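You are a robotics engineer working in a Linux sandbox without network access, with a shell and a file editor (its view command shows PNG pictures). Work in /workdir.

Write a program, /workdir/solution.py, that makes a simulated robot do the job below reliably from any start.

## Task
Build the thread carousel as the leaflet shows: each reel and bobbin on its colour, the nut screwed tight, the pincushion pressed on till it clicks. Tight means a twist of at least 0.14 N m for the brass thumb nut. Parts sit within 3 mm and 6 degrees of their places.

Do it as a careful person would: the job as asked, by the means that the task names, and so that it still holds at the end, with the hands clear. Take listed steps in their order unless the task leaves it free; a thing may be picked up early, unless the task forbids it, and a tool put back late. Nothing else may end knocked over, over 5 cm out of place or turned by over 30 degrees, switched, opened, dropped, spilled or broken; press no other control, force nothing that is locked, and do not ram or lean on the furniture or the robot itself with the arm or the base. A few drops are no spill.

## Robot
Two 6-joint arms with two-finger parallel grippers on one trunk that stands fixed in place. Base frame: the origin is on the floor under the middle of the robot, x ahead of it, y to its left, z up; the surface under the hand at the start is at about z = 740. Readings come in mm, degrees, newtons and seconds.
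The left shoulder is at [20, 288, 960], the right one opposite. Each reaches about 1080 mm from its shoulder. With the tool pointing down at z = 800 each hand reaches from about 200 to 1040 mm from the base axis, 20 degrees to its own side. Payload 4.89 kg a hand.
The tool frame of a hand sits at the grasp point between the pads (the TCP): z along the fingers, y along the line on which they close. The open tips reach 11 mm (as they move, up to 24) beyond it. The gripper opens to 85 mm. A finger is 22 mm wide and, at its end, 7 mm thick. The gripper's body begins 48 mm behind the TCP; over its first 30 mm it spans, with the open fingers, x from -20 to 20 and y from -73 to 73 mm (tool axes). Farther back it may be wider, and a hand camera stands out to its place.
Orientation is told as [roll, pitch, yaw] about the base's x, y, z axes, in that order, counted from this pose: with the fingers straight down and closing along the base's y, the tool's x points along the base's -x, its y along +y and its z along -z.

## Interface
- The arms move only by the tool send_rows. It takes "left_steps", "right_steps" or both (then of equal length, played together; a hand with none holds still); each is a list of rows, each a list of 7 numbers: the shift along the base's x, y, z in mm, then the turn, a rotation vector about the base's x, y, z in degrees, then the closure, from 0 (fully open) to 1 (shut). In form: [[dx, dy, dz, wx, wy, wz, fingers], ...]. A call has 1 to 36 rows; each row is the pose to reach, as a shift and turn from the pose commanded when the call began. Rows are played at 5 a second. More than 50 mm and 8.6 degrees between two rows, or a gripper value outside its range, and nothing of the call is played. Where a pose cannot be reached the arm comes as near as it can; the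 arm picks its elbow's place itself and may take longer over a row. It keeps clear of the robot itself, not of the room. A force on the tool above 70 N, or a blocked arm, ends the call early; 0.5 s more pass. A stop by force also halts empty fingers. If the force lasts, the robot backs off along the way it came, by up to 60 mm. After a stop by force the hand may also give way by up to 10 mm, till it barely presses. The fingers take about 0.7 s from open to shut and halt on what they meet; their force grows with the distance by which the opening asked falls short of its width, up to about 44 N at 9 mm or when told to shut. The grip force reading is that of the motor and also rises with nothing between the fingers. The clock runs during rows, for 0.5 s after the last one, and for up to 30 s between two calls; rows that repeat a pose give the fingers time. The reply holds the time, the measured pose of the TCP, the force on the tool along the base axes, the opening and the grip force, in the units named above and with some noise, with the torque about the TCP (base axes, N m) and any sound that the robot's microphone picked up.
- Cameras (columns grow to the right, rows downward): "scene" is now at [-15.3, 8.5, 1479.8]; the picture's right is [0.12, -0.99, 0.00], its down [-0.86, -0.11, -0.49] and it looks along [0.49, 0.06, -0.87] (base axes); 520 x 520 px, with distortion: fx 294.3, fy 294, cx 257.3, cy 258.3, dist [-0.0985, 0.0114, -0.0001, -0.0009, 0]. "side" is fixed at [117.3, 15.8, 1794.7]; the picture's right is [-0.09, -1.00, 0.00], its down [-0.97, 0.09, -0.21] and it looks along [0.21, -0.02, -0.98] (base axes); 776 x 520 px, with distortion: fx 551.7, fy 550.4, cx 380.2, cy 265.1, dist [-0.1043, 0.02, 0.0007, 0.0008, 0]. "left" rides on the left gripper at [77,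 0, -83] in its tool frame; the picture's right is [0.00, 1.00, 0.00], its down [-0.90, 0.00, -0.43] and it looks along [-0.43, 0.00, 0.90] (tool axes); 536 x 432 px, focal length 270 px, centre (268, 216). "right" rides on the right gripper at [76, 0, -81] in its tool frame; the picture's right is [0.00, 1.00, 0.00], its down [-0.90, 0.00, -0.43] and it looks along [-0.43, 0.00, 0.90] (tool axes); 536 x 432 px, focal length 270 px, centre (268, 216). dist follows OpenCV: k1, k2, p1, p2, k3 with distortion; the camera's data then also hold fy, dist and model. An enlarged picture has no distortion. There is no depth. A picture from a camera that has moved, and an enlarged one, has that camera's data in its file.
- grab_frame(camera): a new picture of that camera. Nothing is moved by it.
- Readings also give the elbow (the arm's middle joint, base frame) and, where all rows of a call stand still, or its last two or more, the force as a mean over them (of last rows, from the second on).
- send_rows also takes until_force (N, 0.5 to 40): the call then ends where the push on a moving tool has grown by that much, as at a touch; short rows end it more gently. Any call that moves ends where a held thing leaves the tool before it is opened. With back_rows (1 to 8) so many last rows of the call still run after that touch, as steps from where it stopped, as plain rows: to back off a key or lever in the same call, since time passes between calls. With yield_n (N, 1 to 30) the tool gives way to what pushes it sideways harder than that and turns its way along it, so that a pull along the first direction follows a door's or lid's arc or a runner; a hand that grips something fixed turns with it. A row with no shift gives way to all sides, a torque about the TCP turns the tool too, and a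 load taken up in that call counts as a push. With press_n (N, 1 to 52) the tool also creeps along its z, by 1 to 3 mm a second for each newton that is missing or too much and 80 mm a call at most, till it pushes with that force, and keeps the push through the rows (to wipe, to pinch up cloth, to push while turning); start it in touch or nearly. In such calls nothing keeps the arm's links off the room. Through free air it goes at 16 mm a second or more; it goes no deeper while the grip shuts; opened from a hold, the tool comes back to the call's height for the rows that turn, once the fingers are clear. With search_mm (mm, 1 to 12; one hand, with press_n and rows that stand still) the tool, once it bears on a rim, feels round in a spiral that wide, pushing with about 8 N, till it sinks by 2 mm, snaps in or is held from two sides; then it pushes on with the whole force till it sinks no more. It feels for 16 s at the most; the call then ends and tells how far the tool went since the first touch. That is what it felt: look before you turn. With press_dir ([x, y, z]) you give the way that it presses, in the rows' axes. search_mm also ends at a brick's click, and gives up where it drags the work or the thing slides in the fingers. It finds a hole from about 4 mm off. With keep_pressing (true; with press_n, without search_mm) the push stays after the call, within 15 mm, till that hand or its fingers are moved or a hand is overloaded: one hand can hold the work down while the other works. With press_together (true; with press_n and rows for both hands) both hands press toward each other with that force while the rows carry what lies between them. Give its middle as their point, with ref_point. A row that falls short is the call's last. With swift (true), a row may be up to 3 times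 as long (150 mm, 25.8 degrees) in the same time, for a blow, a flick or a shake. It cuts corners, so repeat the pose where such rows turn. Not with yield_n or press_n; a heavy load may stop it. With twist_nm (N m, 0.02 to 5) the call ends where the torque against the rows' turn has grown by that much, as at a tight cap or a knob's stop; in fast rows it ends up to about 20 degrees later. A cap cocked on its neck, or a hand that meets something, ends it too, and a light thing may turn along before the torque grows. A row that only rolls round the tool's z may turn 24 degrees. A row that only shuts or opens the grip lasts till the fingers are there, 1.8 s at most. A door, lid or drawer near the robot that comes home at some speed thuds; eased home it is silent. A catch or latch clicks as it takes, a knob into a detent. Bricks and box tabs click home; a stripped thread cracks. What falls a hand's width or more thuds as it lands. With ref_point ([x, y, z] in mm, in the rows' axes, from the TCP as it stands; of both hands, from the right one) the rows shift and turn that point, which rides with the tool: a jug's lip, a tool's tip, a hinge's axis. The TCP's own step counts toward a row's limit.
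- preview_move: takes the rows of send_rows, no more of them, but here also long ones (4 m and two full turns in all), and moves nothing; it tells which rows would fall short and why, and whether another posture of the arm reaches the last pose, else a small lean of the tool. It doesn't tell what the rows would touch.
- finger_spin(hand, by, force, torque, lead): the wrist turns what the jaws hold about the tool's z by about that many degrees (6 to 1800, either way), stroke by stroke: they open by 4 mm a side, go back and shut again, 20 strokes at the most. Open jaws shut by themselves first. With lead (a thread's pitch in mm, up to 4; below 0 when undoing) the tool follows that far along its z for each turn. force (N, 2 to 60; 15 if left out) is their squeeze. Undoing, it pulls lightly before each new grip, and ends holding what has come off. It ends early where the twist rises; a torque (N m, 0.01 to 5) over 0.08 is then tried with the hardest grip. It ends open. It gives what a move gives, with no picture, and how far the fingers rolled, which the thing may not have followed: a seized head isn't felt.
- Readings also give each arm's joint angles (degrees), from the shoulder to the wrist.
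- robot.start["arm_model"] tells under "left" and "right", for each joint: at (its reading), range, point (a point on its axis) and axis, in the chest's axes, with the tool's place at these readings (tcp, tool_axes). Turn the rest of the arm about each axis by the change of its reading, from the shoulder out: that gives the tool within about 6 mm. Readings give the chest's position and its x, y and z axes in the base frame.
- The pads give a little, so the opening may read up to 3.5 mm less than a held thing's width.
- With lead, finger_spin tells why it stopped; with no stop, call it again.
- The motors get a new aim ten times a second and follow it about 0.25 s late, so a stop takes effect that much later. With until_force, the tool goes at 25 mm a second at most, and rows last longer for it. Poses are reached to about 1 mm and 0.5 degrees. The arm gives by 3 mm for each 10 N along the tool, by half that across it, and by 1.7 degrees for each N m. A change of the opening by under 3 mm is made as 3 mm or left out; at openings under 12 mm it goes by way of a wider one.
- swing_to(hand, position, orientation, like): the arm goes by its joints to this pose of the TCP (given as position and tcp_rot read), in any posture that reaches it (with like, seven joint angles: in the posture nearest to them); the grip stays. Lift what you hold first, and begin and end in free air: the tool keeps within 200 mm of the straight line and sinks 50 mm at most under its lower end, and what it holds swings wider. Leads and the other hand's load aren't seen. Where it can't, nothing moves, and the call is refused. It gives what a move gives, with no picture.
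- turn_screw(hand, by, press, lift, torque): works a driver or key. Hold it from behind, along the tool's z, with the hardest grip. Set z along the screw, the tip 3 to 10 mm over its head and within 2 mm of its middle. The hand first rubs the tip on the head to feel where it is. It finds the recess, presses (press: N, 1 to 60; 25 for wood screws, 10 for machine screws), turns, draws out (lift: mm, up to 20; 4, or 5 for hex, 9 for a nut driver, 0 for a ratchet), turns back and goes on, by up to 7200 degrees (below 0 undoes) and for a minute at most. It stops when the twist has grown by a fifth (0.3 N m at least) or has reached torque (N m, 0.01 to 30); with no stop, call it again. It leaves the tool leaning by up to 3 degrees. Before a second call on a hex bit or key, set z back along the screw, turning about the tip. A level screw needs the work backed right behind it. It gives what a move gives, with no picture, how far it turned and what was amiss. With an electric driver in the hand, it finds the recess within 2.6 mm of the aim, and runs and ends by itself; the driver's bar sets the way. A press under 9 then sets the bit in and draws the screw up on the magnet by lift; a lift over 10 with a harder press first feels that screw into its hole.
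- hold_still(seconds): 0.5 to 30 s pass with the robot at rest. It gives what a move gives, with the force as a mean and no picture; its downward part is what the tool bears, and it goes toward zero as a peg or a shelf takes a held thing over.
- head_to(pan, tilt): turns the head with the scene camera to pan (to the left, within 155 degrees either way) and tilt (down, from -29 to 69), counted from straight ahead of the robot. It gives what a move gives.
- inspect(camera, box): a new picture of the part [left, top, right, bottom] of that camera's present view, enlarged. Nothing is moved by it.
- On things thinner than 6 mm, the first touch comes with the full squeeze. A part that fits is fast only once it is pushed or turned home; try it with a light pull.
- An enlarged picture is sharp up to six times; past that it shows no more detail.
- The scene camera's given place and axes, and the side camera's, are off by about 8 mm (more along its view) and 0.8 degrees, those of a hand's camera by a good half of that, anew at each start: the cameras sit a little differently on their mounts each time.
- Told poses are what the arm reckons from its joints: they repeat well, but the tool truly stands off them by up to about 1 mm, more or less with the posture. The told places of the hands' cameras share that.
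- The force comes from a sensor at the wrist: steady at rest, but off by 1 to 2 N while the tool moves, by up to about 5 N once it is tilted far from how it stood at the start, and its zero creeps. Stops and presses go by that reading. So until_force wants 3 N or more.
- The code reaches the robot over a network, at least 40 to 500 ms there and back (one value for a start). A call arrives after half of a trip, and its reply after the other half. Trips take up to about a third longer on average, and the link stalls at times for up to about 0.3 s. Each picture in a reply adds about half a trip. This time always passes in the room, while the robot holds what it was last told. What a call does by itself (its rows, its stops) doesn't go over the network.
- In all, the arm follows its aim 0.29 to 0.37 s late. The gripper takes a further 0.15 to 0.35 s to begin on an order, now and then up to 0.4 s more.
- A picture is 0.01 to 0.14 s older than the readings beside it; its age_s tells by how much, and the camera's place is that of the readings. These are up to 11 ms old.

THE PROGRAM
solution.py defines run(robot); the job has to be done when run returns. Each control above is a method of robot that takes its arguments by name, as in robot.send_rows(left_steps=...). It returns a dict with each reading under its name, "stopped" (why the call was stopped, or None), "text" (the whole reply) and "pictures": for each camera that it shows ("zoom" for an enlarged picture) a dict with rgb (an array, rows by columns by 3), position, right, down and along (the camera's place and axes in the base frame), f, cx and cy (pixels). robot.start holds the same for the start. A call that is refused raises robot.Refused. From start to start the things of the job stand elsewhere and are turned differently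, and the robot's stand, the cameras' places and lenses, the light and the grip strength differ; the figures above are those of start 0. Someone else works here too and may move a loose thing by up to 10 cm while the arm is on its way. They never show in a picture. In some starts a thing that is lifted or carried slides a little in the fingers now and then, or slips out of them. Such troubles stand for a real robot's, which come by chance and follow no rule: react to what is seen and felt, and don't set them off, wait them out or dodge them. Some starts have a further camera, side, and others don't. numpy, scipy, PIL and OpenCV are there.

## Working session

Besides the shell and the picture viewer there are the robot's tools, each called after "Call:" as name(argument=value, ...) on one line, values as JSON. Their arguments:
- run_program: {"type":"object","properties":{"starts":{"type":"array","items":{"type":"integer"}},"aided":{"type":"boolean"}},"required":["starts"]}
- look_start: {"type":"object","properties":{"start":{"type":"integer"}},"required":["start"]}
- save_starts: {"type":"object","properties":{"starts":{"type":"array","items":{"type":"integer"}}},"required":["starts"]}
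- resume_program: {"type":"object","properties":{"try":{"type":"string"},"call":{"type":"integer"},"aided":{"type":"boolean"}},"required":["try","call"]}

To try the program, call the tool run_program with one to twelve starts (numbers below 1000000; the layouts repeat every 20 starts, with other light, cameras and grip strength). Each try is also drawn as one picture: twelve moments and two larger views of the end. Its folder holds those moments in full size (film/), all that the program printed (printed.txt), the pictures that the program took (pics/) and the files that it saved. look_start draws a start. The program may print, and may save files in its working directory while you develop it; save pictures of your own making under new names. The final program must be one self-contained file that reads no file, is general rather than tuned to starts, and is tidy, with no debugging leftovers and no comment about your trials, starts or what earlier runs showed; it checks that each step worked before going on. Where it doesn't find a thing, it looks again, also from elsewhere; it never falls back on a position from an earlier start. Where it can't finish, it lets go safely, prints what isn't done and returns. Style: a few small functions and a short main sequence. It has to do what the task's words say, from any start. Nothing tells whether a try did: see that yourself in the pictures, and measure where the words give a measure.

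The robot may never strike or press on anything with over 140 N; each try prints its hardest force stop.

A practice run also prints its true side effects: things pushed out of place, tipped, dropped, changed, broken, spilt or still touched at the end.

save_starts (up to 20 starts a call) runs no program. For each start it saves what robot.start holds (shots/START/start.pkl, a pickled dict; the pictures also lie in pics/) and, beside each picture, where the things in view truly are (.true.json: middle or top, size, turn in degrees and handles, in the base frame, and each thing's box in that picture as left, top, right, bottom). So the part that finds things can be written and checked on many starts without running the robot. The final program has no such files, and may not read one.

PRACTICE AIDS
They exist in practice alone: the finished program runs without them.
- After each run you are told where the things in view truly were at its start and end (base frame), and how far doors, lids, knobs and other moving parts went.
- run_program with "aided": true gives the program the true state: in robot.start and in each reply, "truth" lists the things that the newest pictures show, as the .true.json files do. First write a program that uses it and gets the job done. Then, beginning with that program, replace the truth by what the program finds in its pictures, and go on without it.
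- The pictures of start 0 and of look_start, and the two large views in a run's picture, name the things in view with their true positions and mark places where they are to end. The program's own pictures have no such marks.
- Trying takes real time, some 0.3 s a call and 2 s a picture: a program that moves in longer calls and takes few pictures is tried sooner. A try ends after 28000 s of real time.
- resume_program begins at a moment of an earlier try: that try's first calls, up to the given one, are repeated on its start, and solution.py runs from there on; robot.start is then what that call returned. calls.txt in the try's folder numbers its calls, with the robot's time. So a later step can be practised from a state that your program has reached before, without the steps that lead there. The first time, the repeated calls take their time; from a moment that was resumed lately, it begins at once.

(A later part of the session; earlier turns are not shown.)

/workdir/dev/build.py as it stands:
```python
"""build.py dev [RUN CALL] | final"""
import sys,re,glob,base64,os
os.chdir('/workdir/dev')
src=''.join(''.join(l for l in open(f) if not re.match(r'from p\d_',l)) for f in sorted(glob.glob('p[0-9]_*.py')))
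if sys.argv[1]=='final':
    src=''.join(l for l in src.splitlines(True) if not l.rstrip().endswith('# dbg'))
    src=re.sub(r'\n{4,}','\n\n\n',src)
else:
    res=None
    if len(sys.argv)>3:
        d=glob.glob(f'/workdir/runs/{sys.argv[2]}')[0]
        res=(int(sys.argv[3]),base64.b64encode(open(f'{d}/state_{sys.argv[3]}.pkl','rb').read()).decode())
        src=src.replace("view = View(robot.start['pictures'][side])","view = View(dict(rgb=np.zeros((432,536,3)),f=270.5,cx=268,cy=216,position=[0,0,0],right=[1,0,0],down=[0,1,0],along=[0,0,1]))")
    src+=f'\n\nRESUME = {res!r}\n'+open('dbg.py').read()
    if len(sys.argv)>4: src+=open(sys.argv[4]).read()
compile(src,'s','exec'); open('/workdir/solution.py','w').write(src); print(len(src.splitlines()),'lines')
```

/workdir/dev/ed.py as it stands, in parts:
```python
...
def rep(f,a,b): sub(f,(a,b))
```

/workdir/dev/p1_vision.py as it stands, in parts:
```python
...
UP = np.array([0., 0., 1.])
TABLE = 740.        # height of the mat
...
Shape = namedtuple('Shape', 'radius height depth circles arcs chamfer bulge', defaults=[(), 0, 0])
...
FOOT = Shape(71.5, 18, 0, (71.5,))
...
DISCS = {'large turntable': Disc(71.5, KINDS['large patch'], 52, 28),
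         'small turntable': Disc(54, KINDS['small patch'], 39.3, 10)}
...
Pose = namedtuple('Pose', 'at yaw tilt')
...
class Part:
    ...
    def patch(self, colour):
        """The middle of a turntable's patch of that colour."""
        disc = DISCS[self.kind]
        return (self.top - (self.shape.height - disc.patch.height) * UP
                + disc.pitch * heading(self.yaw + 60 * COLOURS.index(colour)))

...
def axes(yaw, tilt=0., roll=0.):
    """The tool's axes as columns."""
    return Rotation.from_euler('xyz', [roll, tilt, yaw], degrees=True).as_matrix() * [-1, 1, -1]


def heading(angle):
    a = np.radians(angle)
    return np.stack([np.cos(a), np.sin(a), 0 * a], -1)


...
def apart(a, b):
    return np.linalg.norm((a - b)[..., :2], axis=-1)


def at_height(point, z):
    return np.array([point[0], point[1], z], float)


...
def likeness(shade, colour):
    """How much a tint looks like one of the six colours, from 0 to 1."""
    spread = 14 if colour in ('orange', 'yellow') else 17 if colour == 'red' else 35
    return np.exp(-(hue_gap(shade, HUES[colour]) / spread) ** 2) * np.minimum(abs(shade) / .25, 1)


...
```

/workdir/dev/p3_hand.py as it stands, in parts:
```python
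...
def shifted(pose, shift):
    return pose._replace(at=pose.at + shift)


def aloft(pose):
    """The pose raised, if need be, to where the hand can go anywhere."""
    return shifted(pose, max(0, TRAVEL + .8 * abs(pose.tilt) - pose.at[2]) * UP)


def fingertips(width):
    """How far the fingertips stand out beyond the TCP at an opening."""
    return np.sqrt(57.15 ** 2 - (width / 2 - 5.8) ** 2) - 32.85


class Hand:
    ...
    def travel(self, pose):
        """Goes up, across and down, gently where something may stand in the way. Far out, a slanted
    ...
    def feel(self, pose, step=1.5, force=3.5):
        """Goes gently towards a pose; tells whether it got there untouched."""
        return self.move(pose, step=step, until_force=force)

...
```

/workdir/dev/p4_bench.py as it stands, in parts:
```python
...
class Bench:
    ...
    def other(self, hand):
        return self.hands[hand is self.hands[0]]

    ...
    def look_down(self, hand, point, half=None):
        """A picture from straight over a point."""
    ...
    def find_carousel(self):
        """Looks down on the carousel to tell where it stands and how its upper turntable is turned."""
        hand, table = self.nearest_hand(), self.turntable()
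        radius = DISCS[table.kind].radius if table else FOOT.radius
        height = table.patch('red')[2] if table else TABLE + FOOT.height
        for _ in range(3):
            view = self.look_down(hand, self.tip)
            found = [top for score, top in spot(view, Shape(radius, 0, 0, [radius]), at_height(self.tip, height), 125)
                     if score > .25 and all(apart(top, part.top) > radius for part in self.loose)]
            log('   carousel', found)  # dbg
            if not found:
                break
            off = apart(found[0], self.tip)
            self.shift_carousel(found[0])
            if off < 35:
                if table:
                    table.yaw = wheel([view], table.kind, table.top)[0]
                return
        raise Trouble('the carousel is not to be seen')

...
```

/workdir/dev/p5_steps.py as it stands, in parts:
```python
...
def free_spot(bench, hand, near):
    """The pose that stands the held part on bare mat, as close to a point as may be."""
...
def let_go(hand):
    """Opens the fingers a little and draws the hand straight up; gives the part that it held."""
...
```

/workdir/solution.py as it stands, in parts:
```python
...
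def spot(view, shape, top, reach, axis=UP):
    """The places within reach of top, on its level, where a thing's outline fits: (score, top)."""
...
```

```bash
cd /workdir; cat dev/p5_steps.py
```

```text
from p4_bench import *  # dbg


# ---------------------------------------------------------------- planning

def grasp(part, yaw, tilt, shift=0.):
    """The pose that grips a part, with the pads shifted sideways by shift."""
    shape, sin, cos = part.shape, np.sin(np.radians(tilt)), np.cos(np.radians(tilt))
    tips = fingertips(2 * shape.radius)
    at = part.top - axes(yaw, tilt) @ [shift - 12 * sin, 0, tips - 3 * abs(sin)]
    return Pose(at_height(at, part.top[2] - shape.depth + tips * cos + 11 * abs(sin)), yaw, tilt)


def opening(part):
    return 2 * part.shape.radius + 8


def rim_cost(view, part):
    """A function that tells how much of a tray's rim, or the like, lies under the fingers at a grasp,
    and the way from the part to the open floor."""
    rim, radius = at_height(part.top, RIM), part.shape.radius
    if view is None or part.top[2] - part.shape.depth > RIM + 2 or part.kind in DISCS:
        return (lambda yaw, shift: 0), None
    image, points = view.plan(rim, 45, .75)
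    raised = ~floor_around(image, apart(points, rim) - radius)

    def cost(yaw, shift):
        x, y, _ = np.moveaxis((points - rim) @ axes(yaw), -1, 0)
        return 200 * raised[(abs(x + shift) < 12) & (abs(abs(y) - radius - 6.5) < 6.5)].mean()
    return cost, heading(bearing(points[~raised].mean(0) - rim))


def plan_fitting(bench, hand, part):
    """Plans the pose for putting a held part on, followed by those to look from beforehand. What sits
    low on the spindle has to be held at a slant, so that the spindle passes the hand."""
    options = []
    for yaw in YAWS:
        seat = part.placing(bench.seat(part), yaw)
        if part.colour:
            hidden = abs(wrap(yaw - bearing(bench.seat(part) - bench.tip))) < 30       # by the spindle
            options.append((4 * hidden, [seat, shifted(seat, 48 * UP + max(seat.tilt, 0) * (UP + heading(yaw)))]))
        elif hand.reaches(seat) and (seat.tilt > 35 or not bench.low):
            pose = part.placing(bench.tip + 20 * UP, yaw)
            ahead = (part.spread + 8 + max(pose.tilt, 0) / 2.5) * heading(yaw)
            options.append((0, [pose, *(shifted(pose, ahead + side * heading(yaw + 90)) for side in (-52, 52))]))
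    return bench.choose(hand, options, opening(part))


def plan_grasp(bench, hand, part, view=None):
    """Plans the pose to grip a part with, by preference one that it can be put on with; for a part
    that a tray's rim hems in, the two poses that draw it clear."""
    (rim, way), options = rim_cost(view, part), []
    for tilt, cost in ({52: 0, 44: 4, 0: 0} if bench.low else {0: 0, 20: 4, -20: 6}).items():
        held = part.gripped(grasp(part, 0, tilt).at, axes(0, tilt))
        cost += min(plan_fitting(bench, hand, held).cost, 70)
        shifts = (0, -3, 3, -6, 6) if view and tilt == 0 and part.kind not in DISCS else (0,)
        options += [(cost + abs(shift) / 3 + rim(yaw, shift), [grasp(part, yaw, tilt, shift)])
                    for shift in shifts for yaw in YAWS]
        if way is not None:
            at = part.top + fingertips(0) * UP
            options += [(cost + 22, [Pose(at, yaw, 0), Pose(at + 20 * way, yaw, 0)]) for yaw in YAWS]
    return bench.choose(hand, options, opening(part), part)


def free_spot(bench, hand, near):
    """The pose that stands the held part on bare mat, as close to a point as may be."""
    part = hand.part
    for place, room in sorted(bench.mat, key=lambda entry: apart(entry[0], near)):
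        if room > part.spread + 12 and apart(place, bench.tip) > FOOT.radius + part.spread + 40 and all(
                apart(place, other.top) > part.spread + other.spread + 30 for other in bench.loose):
            poses = bench.choose(hand, [(0, [part.placing(at_height(place, TABLE), yaw)]) for yaw in YAWS],
                                 opening(part)).poses
            if poses:
                return poses[0]
    return part.placing(part.top - part.shape.height * UP, hand.pose.yaw)


# ---------------------------------------------------------------- picking and setting down

def approach(hand, part, pose, rise=.3):
    """Takes a close look at a part, whose height is known to within rise, and brings the open fingers
    down around it; tells whether it was there."""
    shape = part.shape
    hand.travel(shifted(pose, (shape.depth + 22) * UP))
    view = hand.view(part.top - shape.height / 3 * UP, part.spread + 14)
    top = locate(view, shape, part.top, 6, rise, least=.3)
    if top is None:
        return False
    pose, part.top = shifted(pose, top - part.top), top
    if not (hand.feel(shifted(pose, (shape.depth + 3) * UP), 5) and hand.feel(pose, 2.5)):
        if hand.tcp[2] - grasp(part, pose.yaw, pose.tilt).at[2] > shape.depth - 6:
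            hand.bumps.append(pose)
            raise Trouble('the hand touched something on its way down')
        hand.move(shifted(hand.pose, UP))
    return True


def draw_clear(hand, part, start, end):
    """Lays the shut fingers on a part and draws it over the floor."""
    hand.width = 0
    hand.travel(shifted(start, 8 * UP))
    hand.feel(shifted(start, -4 * UP))
    hand.move(shifted(hand.pose, end.at - start.at), step=2.5, press_n=4)
    part.top = part.top + end.at - start.at
    hand.move(shifted(hand.pose, 8 * UP), step=4)


def size_up(bench, hand, part):
    """Looks at a part from above and draws it clear if need be; gives the pose to grip it with."""
    for _ in range(3):
        hand.width = opening(part)
        view = bench.look_down(hand, part.top, part.spread + 45)
        top = locate(view, part.shape, part.top, 12, rise=.3)
        if top is None:
            return None
        part.top = top
        poses = plan_grasp(bench, hand, part, view).poses
        if poses and len(poses) == 1:
            return poses[0]
        if poses:
            draw_clear(hand, part, *poses)
    raise Trouble('there is no room to grip it')


def lift(hand, part, axis=UP):
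    """Shuts the fingers on a part and lifts it."""
    hand.grip(2 * part.shape.radius - 11)
    if abs(hand.read('grip_width') - 2 * part.shape.radius + .5) > 3:
        hand.bumps.append(hand.pose)
        hand.grip(opening(part))
        raise Trouble('the fingers did not close on it')
    hand.part = part.gripped(hand.tcp, hand.tool, axis)
    hand.move(shifted(hand.pose, 12 * UP), step=6)
    hand.move(aloft(hand.pose))


def pick(bench, hand, part):
    """Picks a part up and measures how it is held."""
    pose = size_up(bench, hand, part)
    there = pose is not None and approach(hand, part, pose)
    bench.loose.remove(part)
    bench.source = part.top
    if not there:
        raise Trouble('it is no longer where it was')
    lift(hand, part)
    hand.check_hold()


def let_go(hand):
    """Opens the fingers a little and draws the hand straight up; gives the part that it held."""
    part, hand.part = hand.part, None
    part.top = hand.tcp + hand.tool @ part.hold.top
    hand.grip(opening(part))
    hand.move(shifted(hand.pose, (part.shape.depth + 4) * UP), step=8)
    hand.rise()
    return part


def set_down(bench, hand, near):
    """Stands the held part on the mat, close to a point."""
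    pose = free_spot(bench, hand, near)
    hand.travel(aloft(pose))
    if hand.feel(shifted(pose, 12 * UP), 5):
        hand.feel(shifted(pose, -5 * UP))
    part = let_go(hand)
    part.top[2] = TABLE + part.shape.height
    bench.loose.insert(0, part)


def stand_up(bench, kind, colour):
    """Grips a part that has fallen on its side, turns it upright and stands it on the mat."""
    hand, middle, direction = bench.find_lying(kind, colour)
    part, options = Part(kind, middle, colour=colour), []
    hand.width = opening(part)
    for yaw in (direction, direction + 180):
        tips = at_height(middle, TABLE + 5) + 4 * heading(yaw)
        options.append((0, [Pose(tips - fingertips(hand.width) * axes(yaw, -35)[:, 2], yaw, -35)]))
    poses = bench.choose(hand, options, hand.width).poses
    if not poses:
        raise Trouble('it lies where it cannot be gripped')
    hand.travel(shifted(poses[0], 45 * UP))
    hand.feel(poses[0], 2.5)
    hand.move(shifted(hand.pose, 2 * UP))
    axis = -heading(poses[0].yaw)
    part.top = middle + axis * part.shape.height / 2
    lift(hand, part, axis)
    set_down(bench, hand, middle)


def fetch(bench, kind, colour):
    """Gets a part into a hand that can put it on, if need be by way of the mat in front of the foot."""
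    for _ in range(4):
        part = bench.find(kind, colour)
        if part is None:
            stand_up(bench, kind, colour)
            continue
        hand = min(bench.hands, key=lambda hand: plan_grasp(bench, hand, part).cost
                   - hand.sign * np.clip((part.top - bench.home)[1] / 40, -4, 4))
        log('  FETCH', hand.side)  # dbg
        pick(bench, hand, part)
        if plan_fitting(bench, hand, hand.part).poses:
            return hand
        set_down(bench, hand, bench.tip - [130, 0, 0])
    raise Trouble('no hand can both grip it and put it on')


# ---------------------------------------------------------------- putting on

def find_tip(bench, hand, lookouts):
    """Measures the spindle's tip from two sides."""
    views, sights = [], []
    hand.travel(lookouts[0])
    for pose in lookouts:
        hand.go(pose)
        views.append(hand.view(bench.tip - 4 * UP, 20))
        found = spot(views[-1], SPINDLE, bench.tip, 10)
        log('   tip', [(round(float(s), 2), p - bench.tip) for s, p in found[:2]])  # dbg
        if not found or found[0][0] < .33:
            hand.bumps.append(shifted(pose, np.append(bench.tip[:2] - pose.at[:2], 0)))
            raise Trouble('the spindle is no longer where it was')
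        sights.append((views[-1], views[-1].project(found[0][1])))
    fit = refine(views, SPINDLE, triangulate(sights))
    log('   tip fit', fit.top, fit.top - bench.tip, fit.support)  # dbg
    if abs(fit.top[2] - TIP) > 5:
        raise Trouble('the views of the spindle disagree')
    bench.shift_carousel(fit.top)
    return fit.top


def find_peg(bench, hand, lookout):
    """Measures the tip of the peg that has the held part's colour."""
    table, colour = bench.turntable(), hand.part.colour
    disc = DISCS[table.kind]
    before = table.patch(colour)
    hand.travel(aloft(lookout))
    view = hand.view(table.patch(colour), 1.4 * disc.radius)
    log('   wheel', table.yaw, wheel([view], table.kind, table.top))  # dbg
    yaw, fit = wheel([view], table.kind, table.top)
    table.yaw = yaw if fit > .2 else table.yaw
    patch = locate(view, disc.patch, table.patch(colour), 10, rise=.3)
    if patch is not None and apart(patch, before) < 15:
        hand.travel(shifted(lookout, patch - before))
        view = hand.view(patch, disc.patch.radius + 8)
        patch = locate(view, disc.patch, patch, 5, rise=1.5, least=.3)
        if patch is not None and shows_colour(view, patch, disc.patch.radius, colour):
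            table.yaw = bearing(patch - bench.tip) - 60 * COLOURS.index(colour)
            return patch + disc.peg * UP
    raise Trouble('its peg is no longer where it was')


def thread(hand, tip, yaw):
    """Brings the held part's hole over the tip of a peg or of the spindle, probing around it if
    need be; gives the place where it went on."""
    tilt = hand.pose.tilt
    for turn in (None, 180, 0, 120, 300, 240, 60):
        place = tip if turn is None else tip + 1.4 * heading(yaw + turn)
        hand.go(hand.part.placing(place + 12 * UP, yaw))
        hand.check_hold()
        if abs(hand.part.placing(place, yaw).tilt - tilt) > 10:
            raise Trouble('it has turned between the fingers')
        hand.move(hand.part.placing(place + 4 * UP, yaw), step=5)
        if hand.feel(hand.part.placing(place - 6 * UP, yaw), 1.2, 4):
            return place
        log('MISSED')  # dbg
        hand.move(shifted(hand.pose, 6 * UP))
    raise Trouble('its hole does not go over the tip')


def lower(bench, hand, place, yaw):
    """Lowers the threaded part on to its seat, or as far as the spindle leaves room for the hand."""
    part, points = hand.part, bench.obstacles()
    seat = part.placing(at_height(place, bench.seat(part)[2]), yaw)
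    points = points[points[:, 2] > bench.level + 3]
    short = 0 if part.colour else next(rise for rise in range(0, 300, 2)
                                       if clearance(shifted(seat, rise * UP), opening(part), points) > 3)
    goal = shifted(seat, (short or min(5, hand.tcp[2] - seat.at[2])) * UP)
    if not hand.feel(goal, 5, 5):
        hand.feel(goal, force=9)
    if not short:
        hand.feel(shifted(seat, -5 * UP))
    log('   seated', short, hand.tcp[2] - seat.at[2])  # dbg
    if hand.tcp[2] - seat.at[2] > short + 4.5:
        raise Trouble('it does not go all the way down')


def put_on(bench, hand):
    """Puts the held part on its peg or on the spindle."""
    poses = plan_fitting(bench, hand, hand.part).poses
    if not poses:
        raise Trouble('it cannot be put on as it is held')
    if hand.part.colour:
        tip = find_peg(bench, hand, poses[1])
    else:
        tip = find_tip(bench, hand, poses[1:])
        hand.go(hand.part.placing(tip + 20 * UP, poses[0].yaw))
    lower(bench, hand, thread(hand, tip, poses[0].yaw), poses[0].yaw)
    let_go(hand)


def confirm(bench, hand, part):
    """Checks by a picture, from other sides if need be, that a part sits in its place."""
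    top = bench.seat(part) + part.shape.height * UP
    for turn in (0, 50, -100):
        pose = aloft(Pose(top, hand.pose.yaw + turn, 0))
        if turn and hand.reaches(pose):
            hand.travel(pose)
        view = hand.view(top, part.spread + 20)
        found = locate(view, part.shape, top, 4.5, rise=1.5, least=.32)
        if found is not None:
            part.top = at_height(found if part.colour else top, top[2])
            if part.kind in DISCS:
                part.yaw = wheel([view], part.kind, found)[0]
            return
    raise Trouble('it does not show in its place')


def add(bench, kind, colour):
    """Builds in one part."""
    hand = fetch(bench, kind, colour)
    part = hand.part
    try:
        put_on(bench, hand)
    except Trouble:
        if hand.holding():
            raise
        log('LOST')  # dbg
        hand.part = None
        hand.rise()
    confirm(bench, hand, part)
    bench.built.append(part)


# ---------------------------------------------------------------- screwing and pressing

def upright_over(bench, hand, point):
    """The yaw with which the hand best stands upright over a point of the carousel."""
    poses = bench.choose(hand, [(abs(hand.unwound(pose) - hand.posture(pose)[0]) / 30, [pose])
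                                for pose in (aloft(Pose(point, yaw, 0)) for yaw in YAWS)], hand.width).poses
    if not poses:
        raise Trouble('the top of the spindle is out of reach')
    return poses[0].yaw


def straddle(bench, hand, nut):
    """Brings the open fingers around the nut."""
    hand.width = opening(nut)
    if not approach(hand, nut, grasp(nut, upright_over(bench, hand, nut.top), 0), 1.5):
        raise Trouble('the nut is no longer where it was')
    bench.shift_carousel(nut.top)


def twist(hand, nut, press):
    """Grips the nut and turns it on, pressing so that the foot stays; gives the most twist that held."""
    hand.grip(0)
    hand.send([hand.aim] * 4, press_n=press)
    rest, most = hand.read('torque')[2], 0
    for _ in range(11):
        at, tool = hand.aim
        hand.send([(at, spin(-turn * UP) @ tool) for turn in (1.5, 3, 3, 3)], press_n=press)
        most = max(most, hand.read('torque')[2] - rest)
        log('   twist', press, hand.read('torque')[2] - rest, hand.tcp, hand.read('contact_force'), hand.read('grip_force'), hand.read('grip_width'))  # dbg
        if most > TIGHT + .065:
            break
    hand.grip(opening(nut))
    return most


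def tighten(bench):
    """Screws the nut down and measures that it is tight."""
    hand, nut = bench.use(bench.nearest_hand()), bench.built[-1]
    straddle(bench, hand, nut)
    for _ in range(5):
        free = hand.call('finger_spin', hand=hand.side, by=1800, lead=PITCH, torque=.08)
        nut.top[2] = max(bench.level, nut.top[2] - PITCH * hand.reading.get('fingers rolled', 0) / 360)
        straddle(bench, hand, nut)
        if not free:
            break
    if nut.top[2] > bench.level + 2.5:
        raise Trouble('it does not go all the way down')
    most = twist(hand, nut, 3.5)
    for press in (1.5, 6):
        if most < TIGHT + .045:
            straddle(bench, hand, nut)
            most = max(most, twist(hand, nut, press))
    if most < TIGHT + .015:
        raise Trouble('it does not get tight')
    hand.rise()


def press_home(bench):
    """Presses on the pincushion with shut fingers till it clicks."""
    hand, cushion = bench.use(bench.nearest_hand()), bench.built[-1]
    hand.width = opening(cushion)
    yaw, reach = upright_over(bench, hand, cushion.top), (DOME + fingertips(0)) * UP
    hand.travel(Pose(cushion.top + reach + 25 * UP, yaw, 0))
    top = locate(hand.view(cushion.top, 40), cushion.shape, cushion.top, 6, rise=.3, least=.3)
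    if top is None:
        raise Trouble('the pincushion is no longer where it was')
    hand.grip(0)
    if hand.feel(Pose(top + reach + 6 * UP, yaw, 0), 5):
        hand.feel(Pose(top + reach - 8 * UP, yaw, 0))
    for force in (28, 42):
        hand.send([hand.aim] * 10, press_n=force)
        log('   press', force, hand.tcp - top - reach, hand.read('contact_force'), hand.heard)  # dbg
        if any(sound in each.heard for sound in ('snap', 'click') for each in bench.hands):
            return hand.rise()
    raise Trouble('it does not click')


# ---------------------------------------------------------------- the job

def release(bench):
    """Sets down whatever is held and raises the hands."""
    for hand in bench.hands:
        if hand.part and hand.holding():
            set_down(bench, bench.use(hand), bench.source)
        elif hand.holding():
            hand.grip(min(85, hand.read('grip_width') + 8))
        hand.part = None
        hand.move(aloft(hand.pose))


def persist(bench, name, step, *arguments):
    """Runs a step till it works, with empty hands and a new look at the carousel after each mishap."""
    for attempt in range(7):
        try:
            if attempt:
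                release(bench)
            if attempt and bench.mat:
                bench.find_carousel()
            step(bench, *arguments)
            return True
        except Trouble as trouble:
            print(f'{name}: {trouble}')
            log('TROUBLE', name, trouble)  # dbg
    return False


def adding(kind, colours=(None,)):
    return [(f'the {colour} {kind}' if colour else f'the {kind}', add, kind, colour) for colour in colours]


STEPS = [('finding the parts', Bench.get_bearings),
         *adding('ring'), *adding('large turntable'), *adding('reel', COLOURS),
         *adding('spacer'), *adding('ring'), *adding('small turntable'), *adding('bobbin', COLOURS),
         *adding('collar'), *adding('nut'), ('tightening the nut', tighten),
         *adding('pincushion'), ('pressing the pincushion home', press_home)]


def run(robot):
    robot = Spy(robot)  # dbg
    bench = Bench(robot)
    if RESUME: restore(bench)  # dbg
    steps = list(STEPS)
    steps = steps[getattr(bench, 'done', 0):]; log('STEP', steps[0][0])  # dbg
    while steps and persist(bench, *steps[0]):
        steps.pop(0)
        bench.done = len(STEPS) - len(steps); save(bench); log('STEP', steps and steps[0][0])  # dbg
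    persist(bench, 'letting go', release)
    for hand in bench.hands:
        bench.park(hand)
    print('Not done: ' + ', '.join(name for name, *_ in steps) if steps else 'The carousel is built.')
```

```bash
cd /workdir/dev; cp -r /workdir/dev /tmp/dev_backup_1740; python3 - <<'E'
from ed import rep, between
f='p5_steps.py'
rep(f,'''    pose = free_spot(bench, hand, near)
    hand.travel(aloft(pose))
    if hand.feel(shifted(pose, 12 * UP), 5):
        hand.feel(shifted(pose, -5 * UP))
    part = let_go(hand)''','''    pose = free_spot(bench, hand, near)
    hand.travel(shifted(pose, 12 * UP))
    hand.feel(shifted(pose, -5 * UP))
    part = let_go(hand)''')
rep(f,'''    part = hand.part
    for place, room in sorted(bench.mat, key=lambda entry: apart(entry[0], near)):
        if room > part.spread + 12 and apart(place, bench.tip) > FOOT.radius + part.spread + 40 and all(
                apart(place, other.top) > part.spread + other.spread + 30 for other in bench.loose):
''','''    part = hand.part
    taken = [(bench.tip, FOOT.radius + 40), *((other.top, other.spread + 30) for other in bench.loose),
             *((bump.at, 25) for bump in hand.bumps)]
    for place, room in sorted(bench.mat, key=lambda entry: apart(entry[0], near)):
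        if room > part.spread + 12 and all(apart(place, point) > part.spread + gap for point, gap in taken):
''')
rep(f,'''    for yaw in (direction, direction + 180):
        tips = at_height(middle, TABLE + 5) + 4 * heading(yaw)
        options.append((0, [Pose(tips - fingertips(hand.width) * axes(yaw, -35)[:, 2], yaw, -35)]))
''','''    for yaw in (direction, direction + 180):
        tips = at_height(middle, TABLE + 5) + 4 * heading(yaw)
        options += [(cost, [Pose(tips - fingertips(hand.width) * axes(yaw, tilt)[:, 2], yaw, tilt)])
                    for cost, tilt in ((0, -35), (5, -22))]
''')
E
cat ed.py; cat dbg.py; cat x7.py
```

```text
def sub(f,*pairs):
    s=open(f).read()
    for a,b in pairs:
        assert a in s,(f,a)
        s=s.replace(a,b)
    open(f,'w').write(s)
def between(f,a,b,new):
    s=open(f).read(); i=s.index(a); j=s.index(b,i) if b else len(s)
    open(f,'w').write(s[:i]+new+s[j:])
def rep(f,a,b): sub(f,(a,b))
import base64, re
class Spy:
    def __init__(s, robot):
        s.robot, s.start, s.n = robot, robot.start, RESUME[0] if RESUME else 0
        s.Refused = robot.Refused; s.truth = []
    def __getattr__(s, name):
        def f(**kw):
            r = getattr(s.robot, name)(**kw); s.n += 1
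            LOG[1] = r.get('time', LOG[1])
            odd = [l for l in r['text'].split('\n') if not re.match(r'(left|right)_|time|chest|head pan', l) and l.strip() and 'changed by as much' not in l and 'joints allow' not in l and 'stops so far' not in l]
            if name in ('inspect', 'grab_frame'):
                if 'truth' in r: s.truth.append((s.n, r['truth'])); pickle.dump(s.truth, open('truth.pkl', 'wb'))
            elif odd: log('TEXT', s.n, name, odd)
            return r
        return f
def dump(o):
    if isinstance(o, Part): return dict(P={k: dump(v) for k, v in o.__dict__.items()})
    if isinstance(o, Pose): return dict(Q=tuple(o))
    if isinstance(o, Fit): return dict(F=tuple(o))
    if isinstance(o, list): return [dump(x) for x in o]
    return o
def undump(o):
    if isinstance(o, dict) and 'P' in o:
        p = Part(o['P']['kind'], o['P']['top']); p.__dict__.update({k: undump(v) for k, v in o['P'].items()}); return p
    if isinstance(o, dict) and 'Q' in o: return Pose(*o['Q'])
    if isinstance(o, dict) and 'F' in o: return Fit(*o['F'])
    if isinstance(o, list): return [undump(x) for x in o]
    return o
def save(bench):
    n = bench.robot.n; log('SAVE', n)
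    pickle.dump([{k: dump(v) for k, v in o.__dict__.items() if k not in ('robot', 'hands', 'looks')} for o in (bench, *bench.hands)], open(f'state_{n}.pkl', 'wb')) if not [h.__dict__.__setitem__('reading', {k: v for k, v in h.reading.items() if k != 'pictures'}) for h in bench.hands] is None else 0
def restore(bench):
    for o, d in zip((bench, *bench.hands), pickle.loads(base64.b64decode(RESUME[1]))):
        o.__dict__.update({k: undump(v) for k, v in d.items()})

def keep(hand, p, told):
    import os
    os.makedirs('v', exist_ok=True); n = hand.robot.n; log('   pic', n)
    cv2.imwrite(f'v/{n:04d}.png', np.asarray(p['rgb'])[..., ::-1])
    pickle.dump(dict(f=p['f'], cx=p['cx'], cy=p['cy'], told=told, fix=hand.fix, tcp=hand.tcp, tool=hand.tool, side=hand.side, hold=hand.part and tuple(hand.part.hold), kind=hand.part and hand.part.kind), open(f'v/{n:04d}.pkl', 'wb'))

def plan_fitting(*a): return Plan(0, [1])
def run(robot):
    robot = Spy(robot); bench = Bench(robot); bench.get_bearings(); save(bench)
    rng = np.random.default_rng(int(bench.tip[0]) // 20)
    todo = [('reel', COLOURS[rng.integers(6)]), ('bobbin', COLOURS[rng.integers(6)]), ('spacer', None), (['collar', 'nut'][rng.integers(2)], None)]
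    for kind, colour in todo:
        log('STEP', kind, colour)
        try:
            bench.built = []
            hand = fetch(bench, kind, colour); part = hand.part
            for yaw in hand.pose.yaw + np.array([0, 30, -30, 60, -60, 90, -90]):
                pose = Pose(at_height(bench.source, 800), yaw, hand.pose.tilt - 85)
                if hand.pose.tilt < 30: pose = pose._replace(tilt=65, at=pose.at + 30 * UP)
                if bench.choose(hand, [(0, [pose])], 40).poses: break
            hand.travel(pose); hand.part = None; hand.grip(opening(part)); hand.rise(); log('LAID')
            bench.built = [Part('spacer', bench.tip)]
            hand = fetch(bench, kind, colour); log('GOT', hand.part.hold)
            release(bench)
        except Trouble as t:
            log('TROUBLE', t); release(bench)
```

```bash
cd /workdir/dev; python3 - <<'E'
from ed import rep, between
f='p5_steps.py'
rep(f,'''    axis = -heading(poses[0].yaw)
    part.top = middle''','''    axis = axes(*poses[0][1:]) @ axes(0, 55).T @ UP     # upright once the hand slants by 55 degrees
    part.top = middle''')
E
sed -n '/^def free_spot/,/^# ----/p;/^def set_down/,/^def fetch/p' p5_steps.py; cd ..; python3 dev/build.py final; python3 -m pyflakes solution.py 2>&1 | head; awk 'length>115' solution.py; python3 dev/build.py dev
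```

```text
def free_spot(bench, hand, near):
    """The pose that stands the held part on bare mat, as close to a point as may be."""
    part = hand.part
    taken = [(bench.tip, FOOT.radius + 40), *((other.top, other.spread + 30) for other in bench.loose),
             *((bump.at, 25) for bump in hand.bumps)]
    for place, room in sorted(bench.mat, key=lambda entry: apart(entry[0], near)):
        if room > part.spread + 12 and all(apart(place, point) > part.spread + gap for point, gap in taken):
            poses = bench.choose(hand, [(0, [part.placing(at_height(place, TABLE), yaw)]) for yaw in YAWS],
                                 opening(part)).poses
            if poses:
                return poses[0]
    return part.placing(part.top - part.shape.height * UP, hand.pose.yaw)


# ---------------------------------------------------------------- picking and setting down
def set_down(bench, hand, near):
    """Stands the held part on the mat, close to a point."""
    pose = free_spot(bench, hand, near)
    hand.travel(shifted(pose, 12 * UP))
    hand.feel(shifted(pose, -5 * UP))
    part = let_go(hand)
    part.top[2] = TABLE + part.shape.height
    bench.loose.insert(0, part)


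def stand_up(bench, kind, colour):
    """Grips a part that has fallen on its side, turns it upright and stands it on the mat."""
    hand, middle, direction = bench.find_lying(kind, colour)
    part, options = Part(kind, middle, colour=colour), []
    hand.width = opening(part)
    for yaw in (direction, direction + 180):
        tips = at_height(middle, TABLE + 5) + 4 * heading(yaw)
        options += [(cost, [Pose(tips - fingertips(hand.width) * axes(yaw, tilt)[:, 2], yaw, tilt)])
                    for cost, tilt in ((0, -35), (5, -22))]
    poses = bench.choose(hand, options, hand.width).poses
    if not poses:
        raise Trouble('it lies where it cannot be gripped')
    hand.travel(shifted(poses[0], 45 * UP))
    hand.feel(poses[0], 2.5)
    hand.move(shifted(hand.pose, 2 * UP))
    axis = axes(*poses[0][1:]) @ axes(0, 55).T @ UP     # upright once the hand slants by 55 degrees
    part.top = middle + axis * part.shape.height / 2
    lift(hand, part, axis)
    set_down(bench, hand, middle)


def fetch(bench, kind, colour):
1408 lines
python3.13: No module named pyflakes
        weight = likeness(shade, colour) if colour else {'ring': (light / 220) ** 2, 'collar': 2 - light / 70}.get(kind, 1.)
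            found = [top for score, top in spot(view, Shape(radius, 0, 0, [radius]), at_height(self.tip, height), 125)
1492 lines
```

```bash
cd /workdir/dev; python3 - <<'E'
from ed import rep, between
rep('p1_vision.py','''        weight = likeness(shade, colour) if colour else {'ring': (light / 220) ** 2, 'collar': 2 - light / 70}.get(kind, 1.)
''','''        greys = {'ring': (light / 220) ** 2, 'collar': 2 - light / 70}
        weight = likeness(shade, colour) if colour else greys.get(kind, 1.)
''')
rep('p4_bench.py','''        radius = DISCS[table.kind].radius if table else FOOT.radius
        height = table.patch('red')[2] if table else TABLE + FOOT.height
        for _ in range(3):
            view = self.look_down(hand, self.tip)
            found = [top for score, top in spot(view, Shape(radius, 0, 0, [radius]), at_height(self.tip, height), 125)
''','''        radius = DISCS[table.kind].radius if table else FOOT.radius
        disc, height = Shape(radius, 0, 0, [radius]), table.patch('red')[2] if table else TABLE + FOOT.height
        for _ in range(3):
            view = self.look_down(hand, self.tip)
            found = [top for score, top in spot(view, disc, at_height(self.tip, height), 125)
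''')
E
cd ..; python3 dev/build.py final; awk 'length>112' solution.py; python3 dev/build.py dev
```

```text
1409 lines
            score += weight / 6 * np.mean([likeness(tint(view.sample(points)), colour) for view in views], (0, 2))
        votes += green * view.shows(view.project(points)) * np.where(np.hypot(*edge_field(image, 9)) < .5, 1, -1)
                                    * normals).sum(1) / scale for view, scale, body, pixels, normals, _ in edges])
                                                for rise in range(-12, 13, 4) for lean in range(-48, 49, 6)], 16)
            options.append((4 * hidden, [seat, shifted(seat, 48 * UP + max(seat.tilt, 0) * (UP + heading(yaw)))]))
            options.append((0, [pose, *(shifted(pose, ahead + side * heading(yaw + 90)) for side in (-52, 52))]))
1493 lines
```

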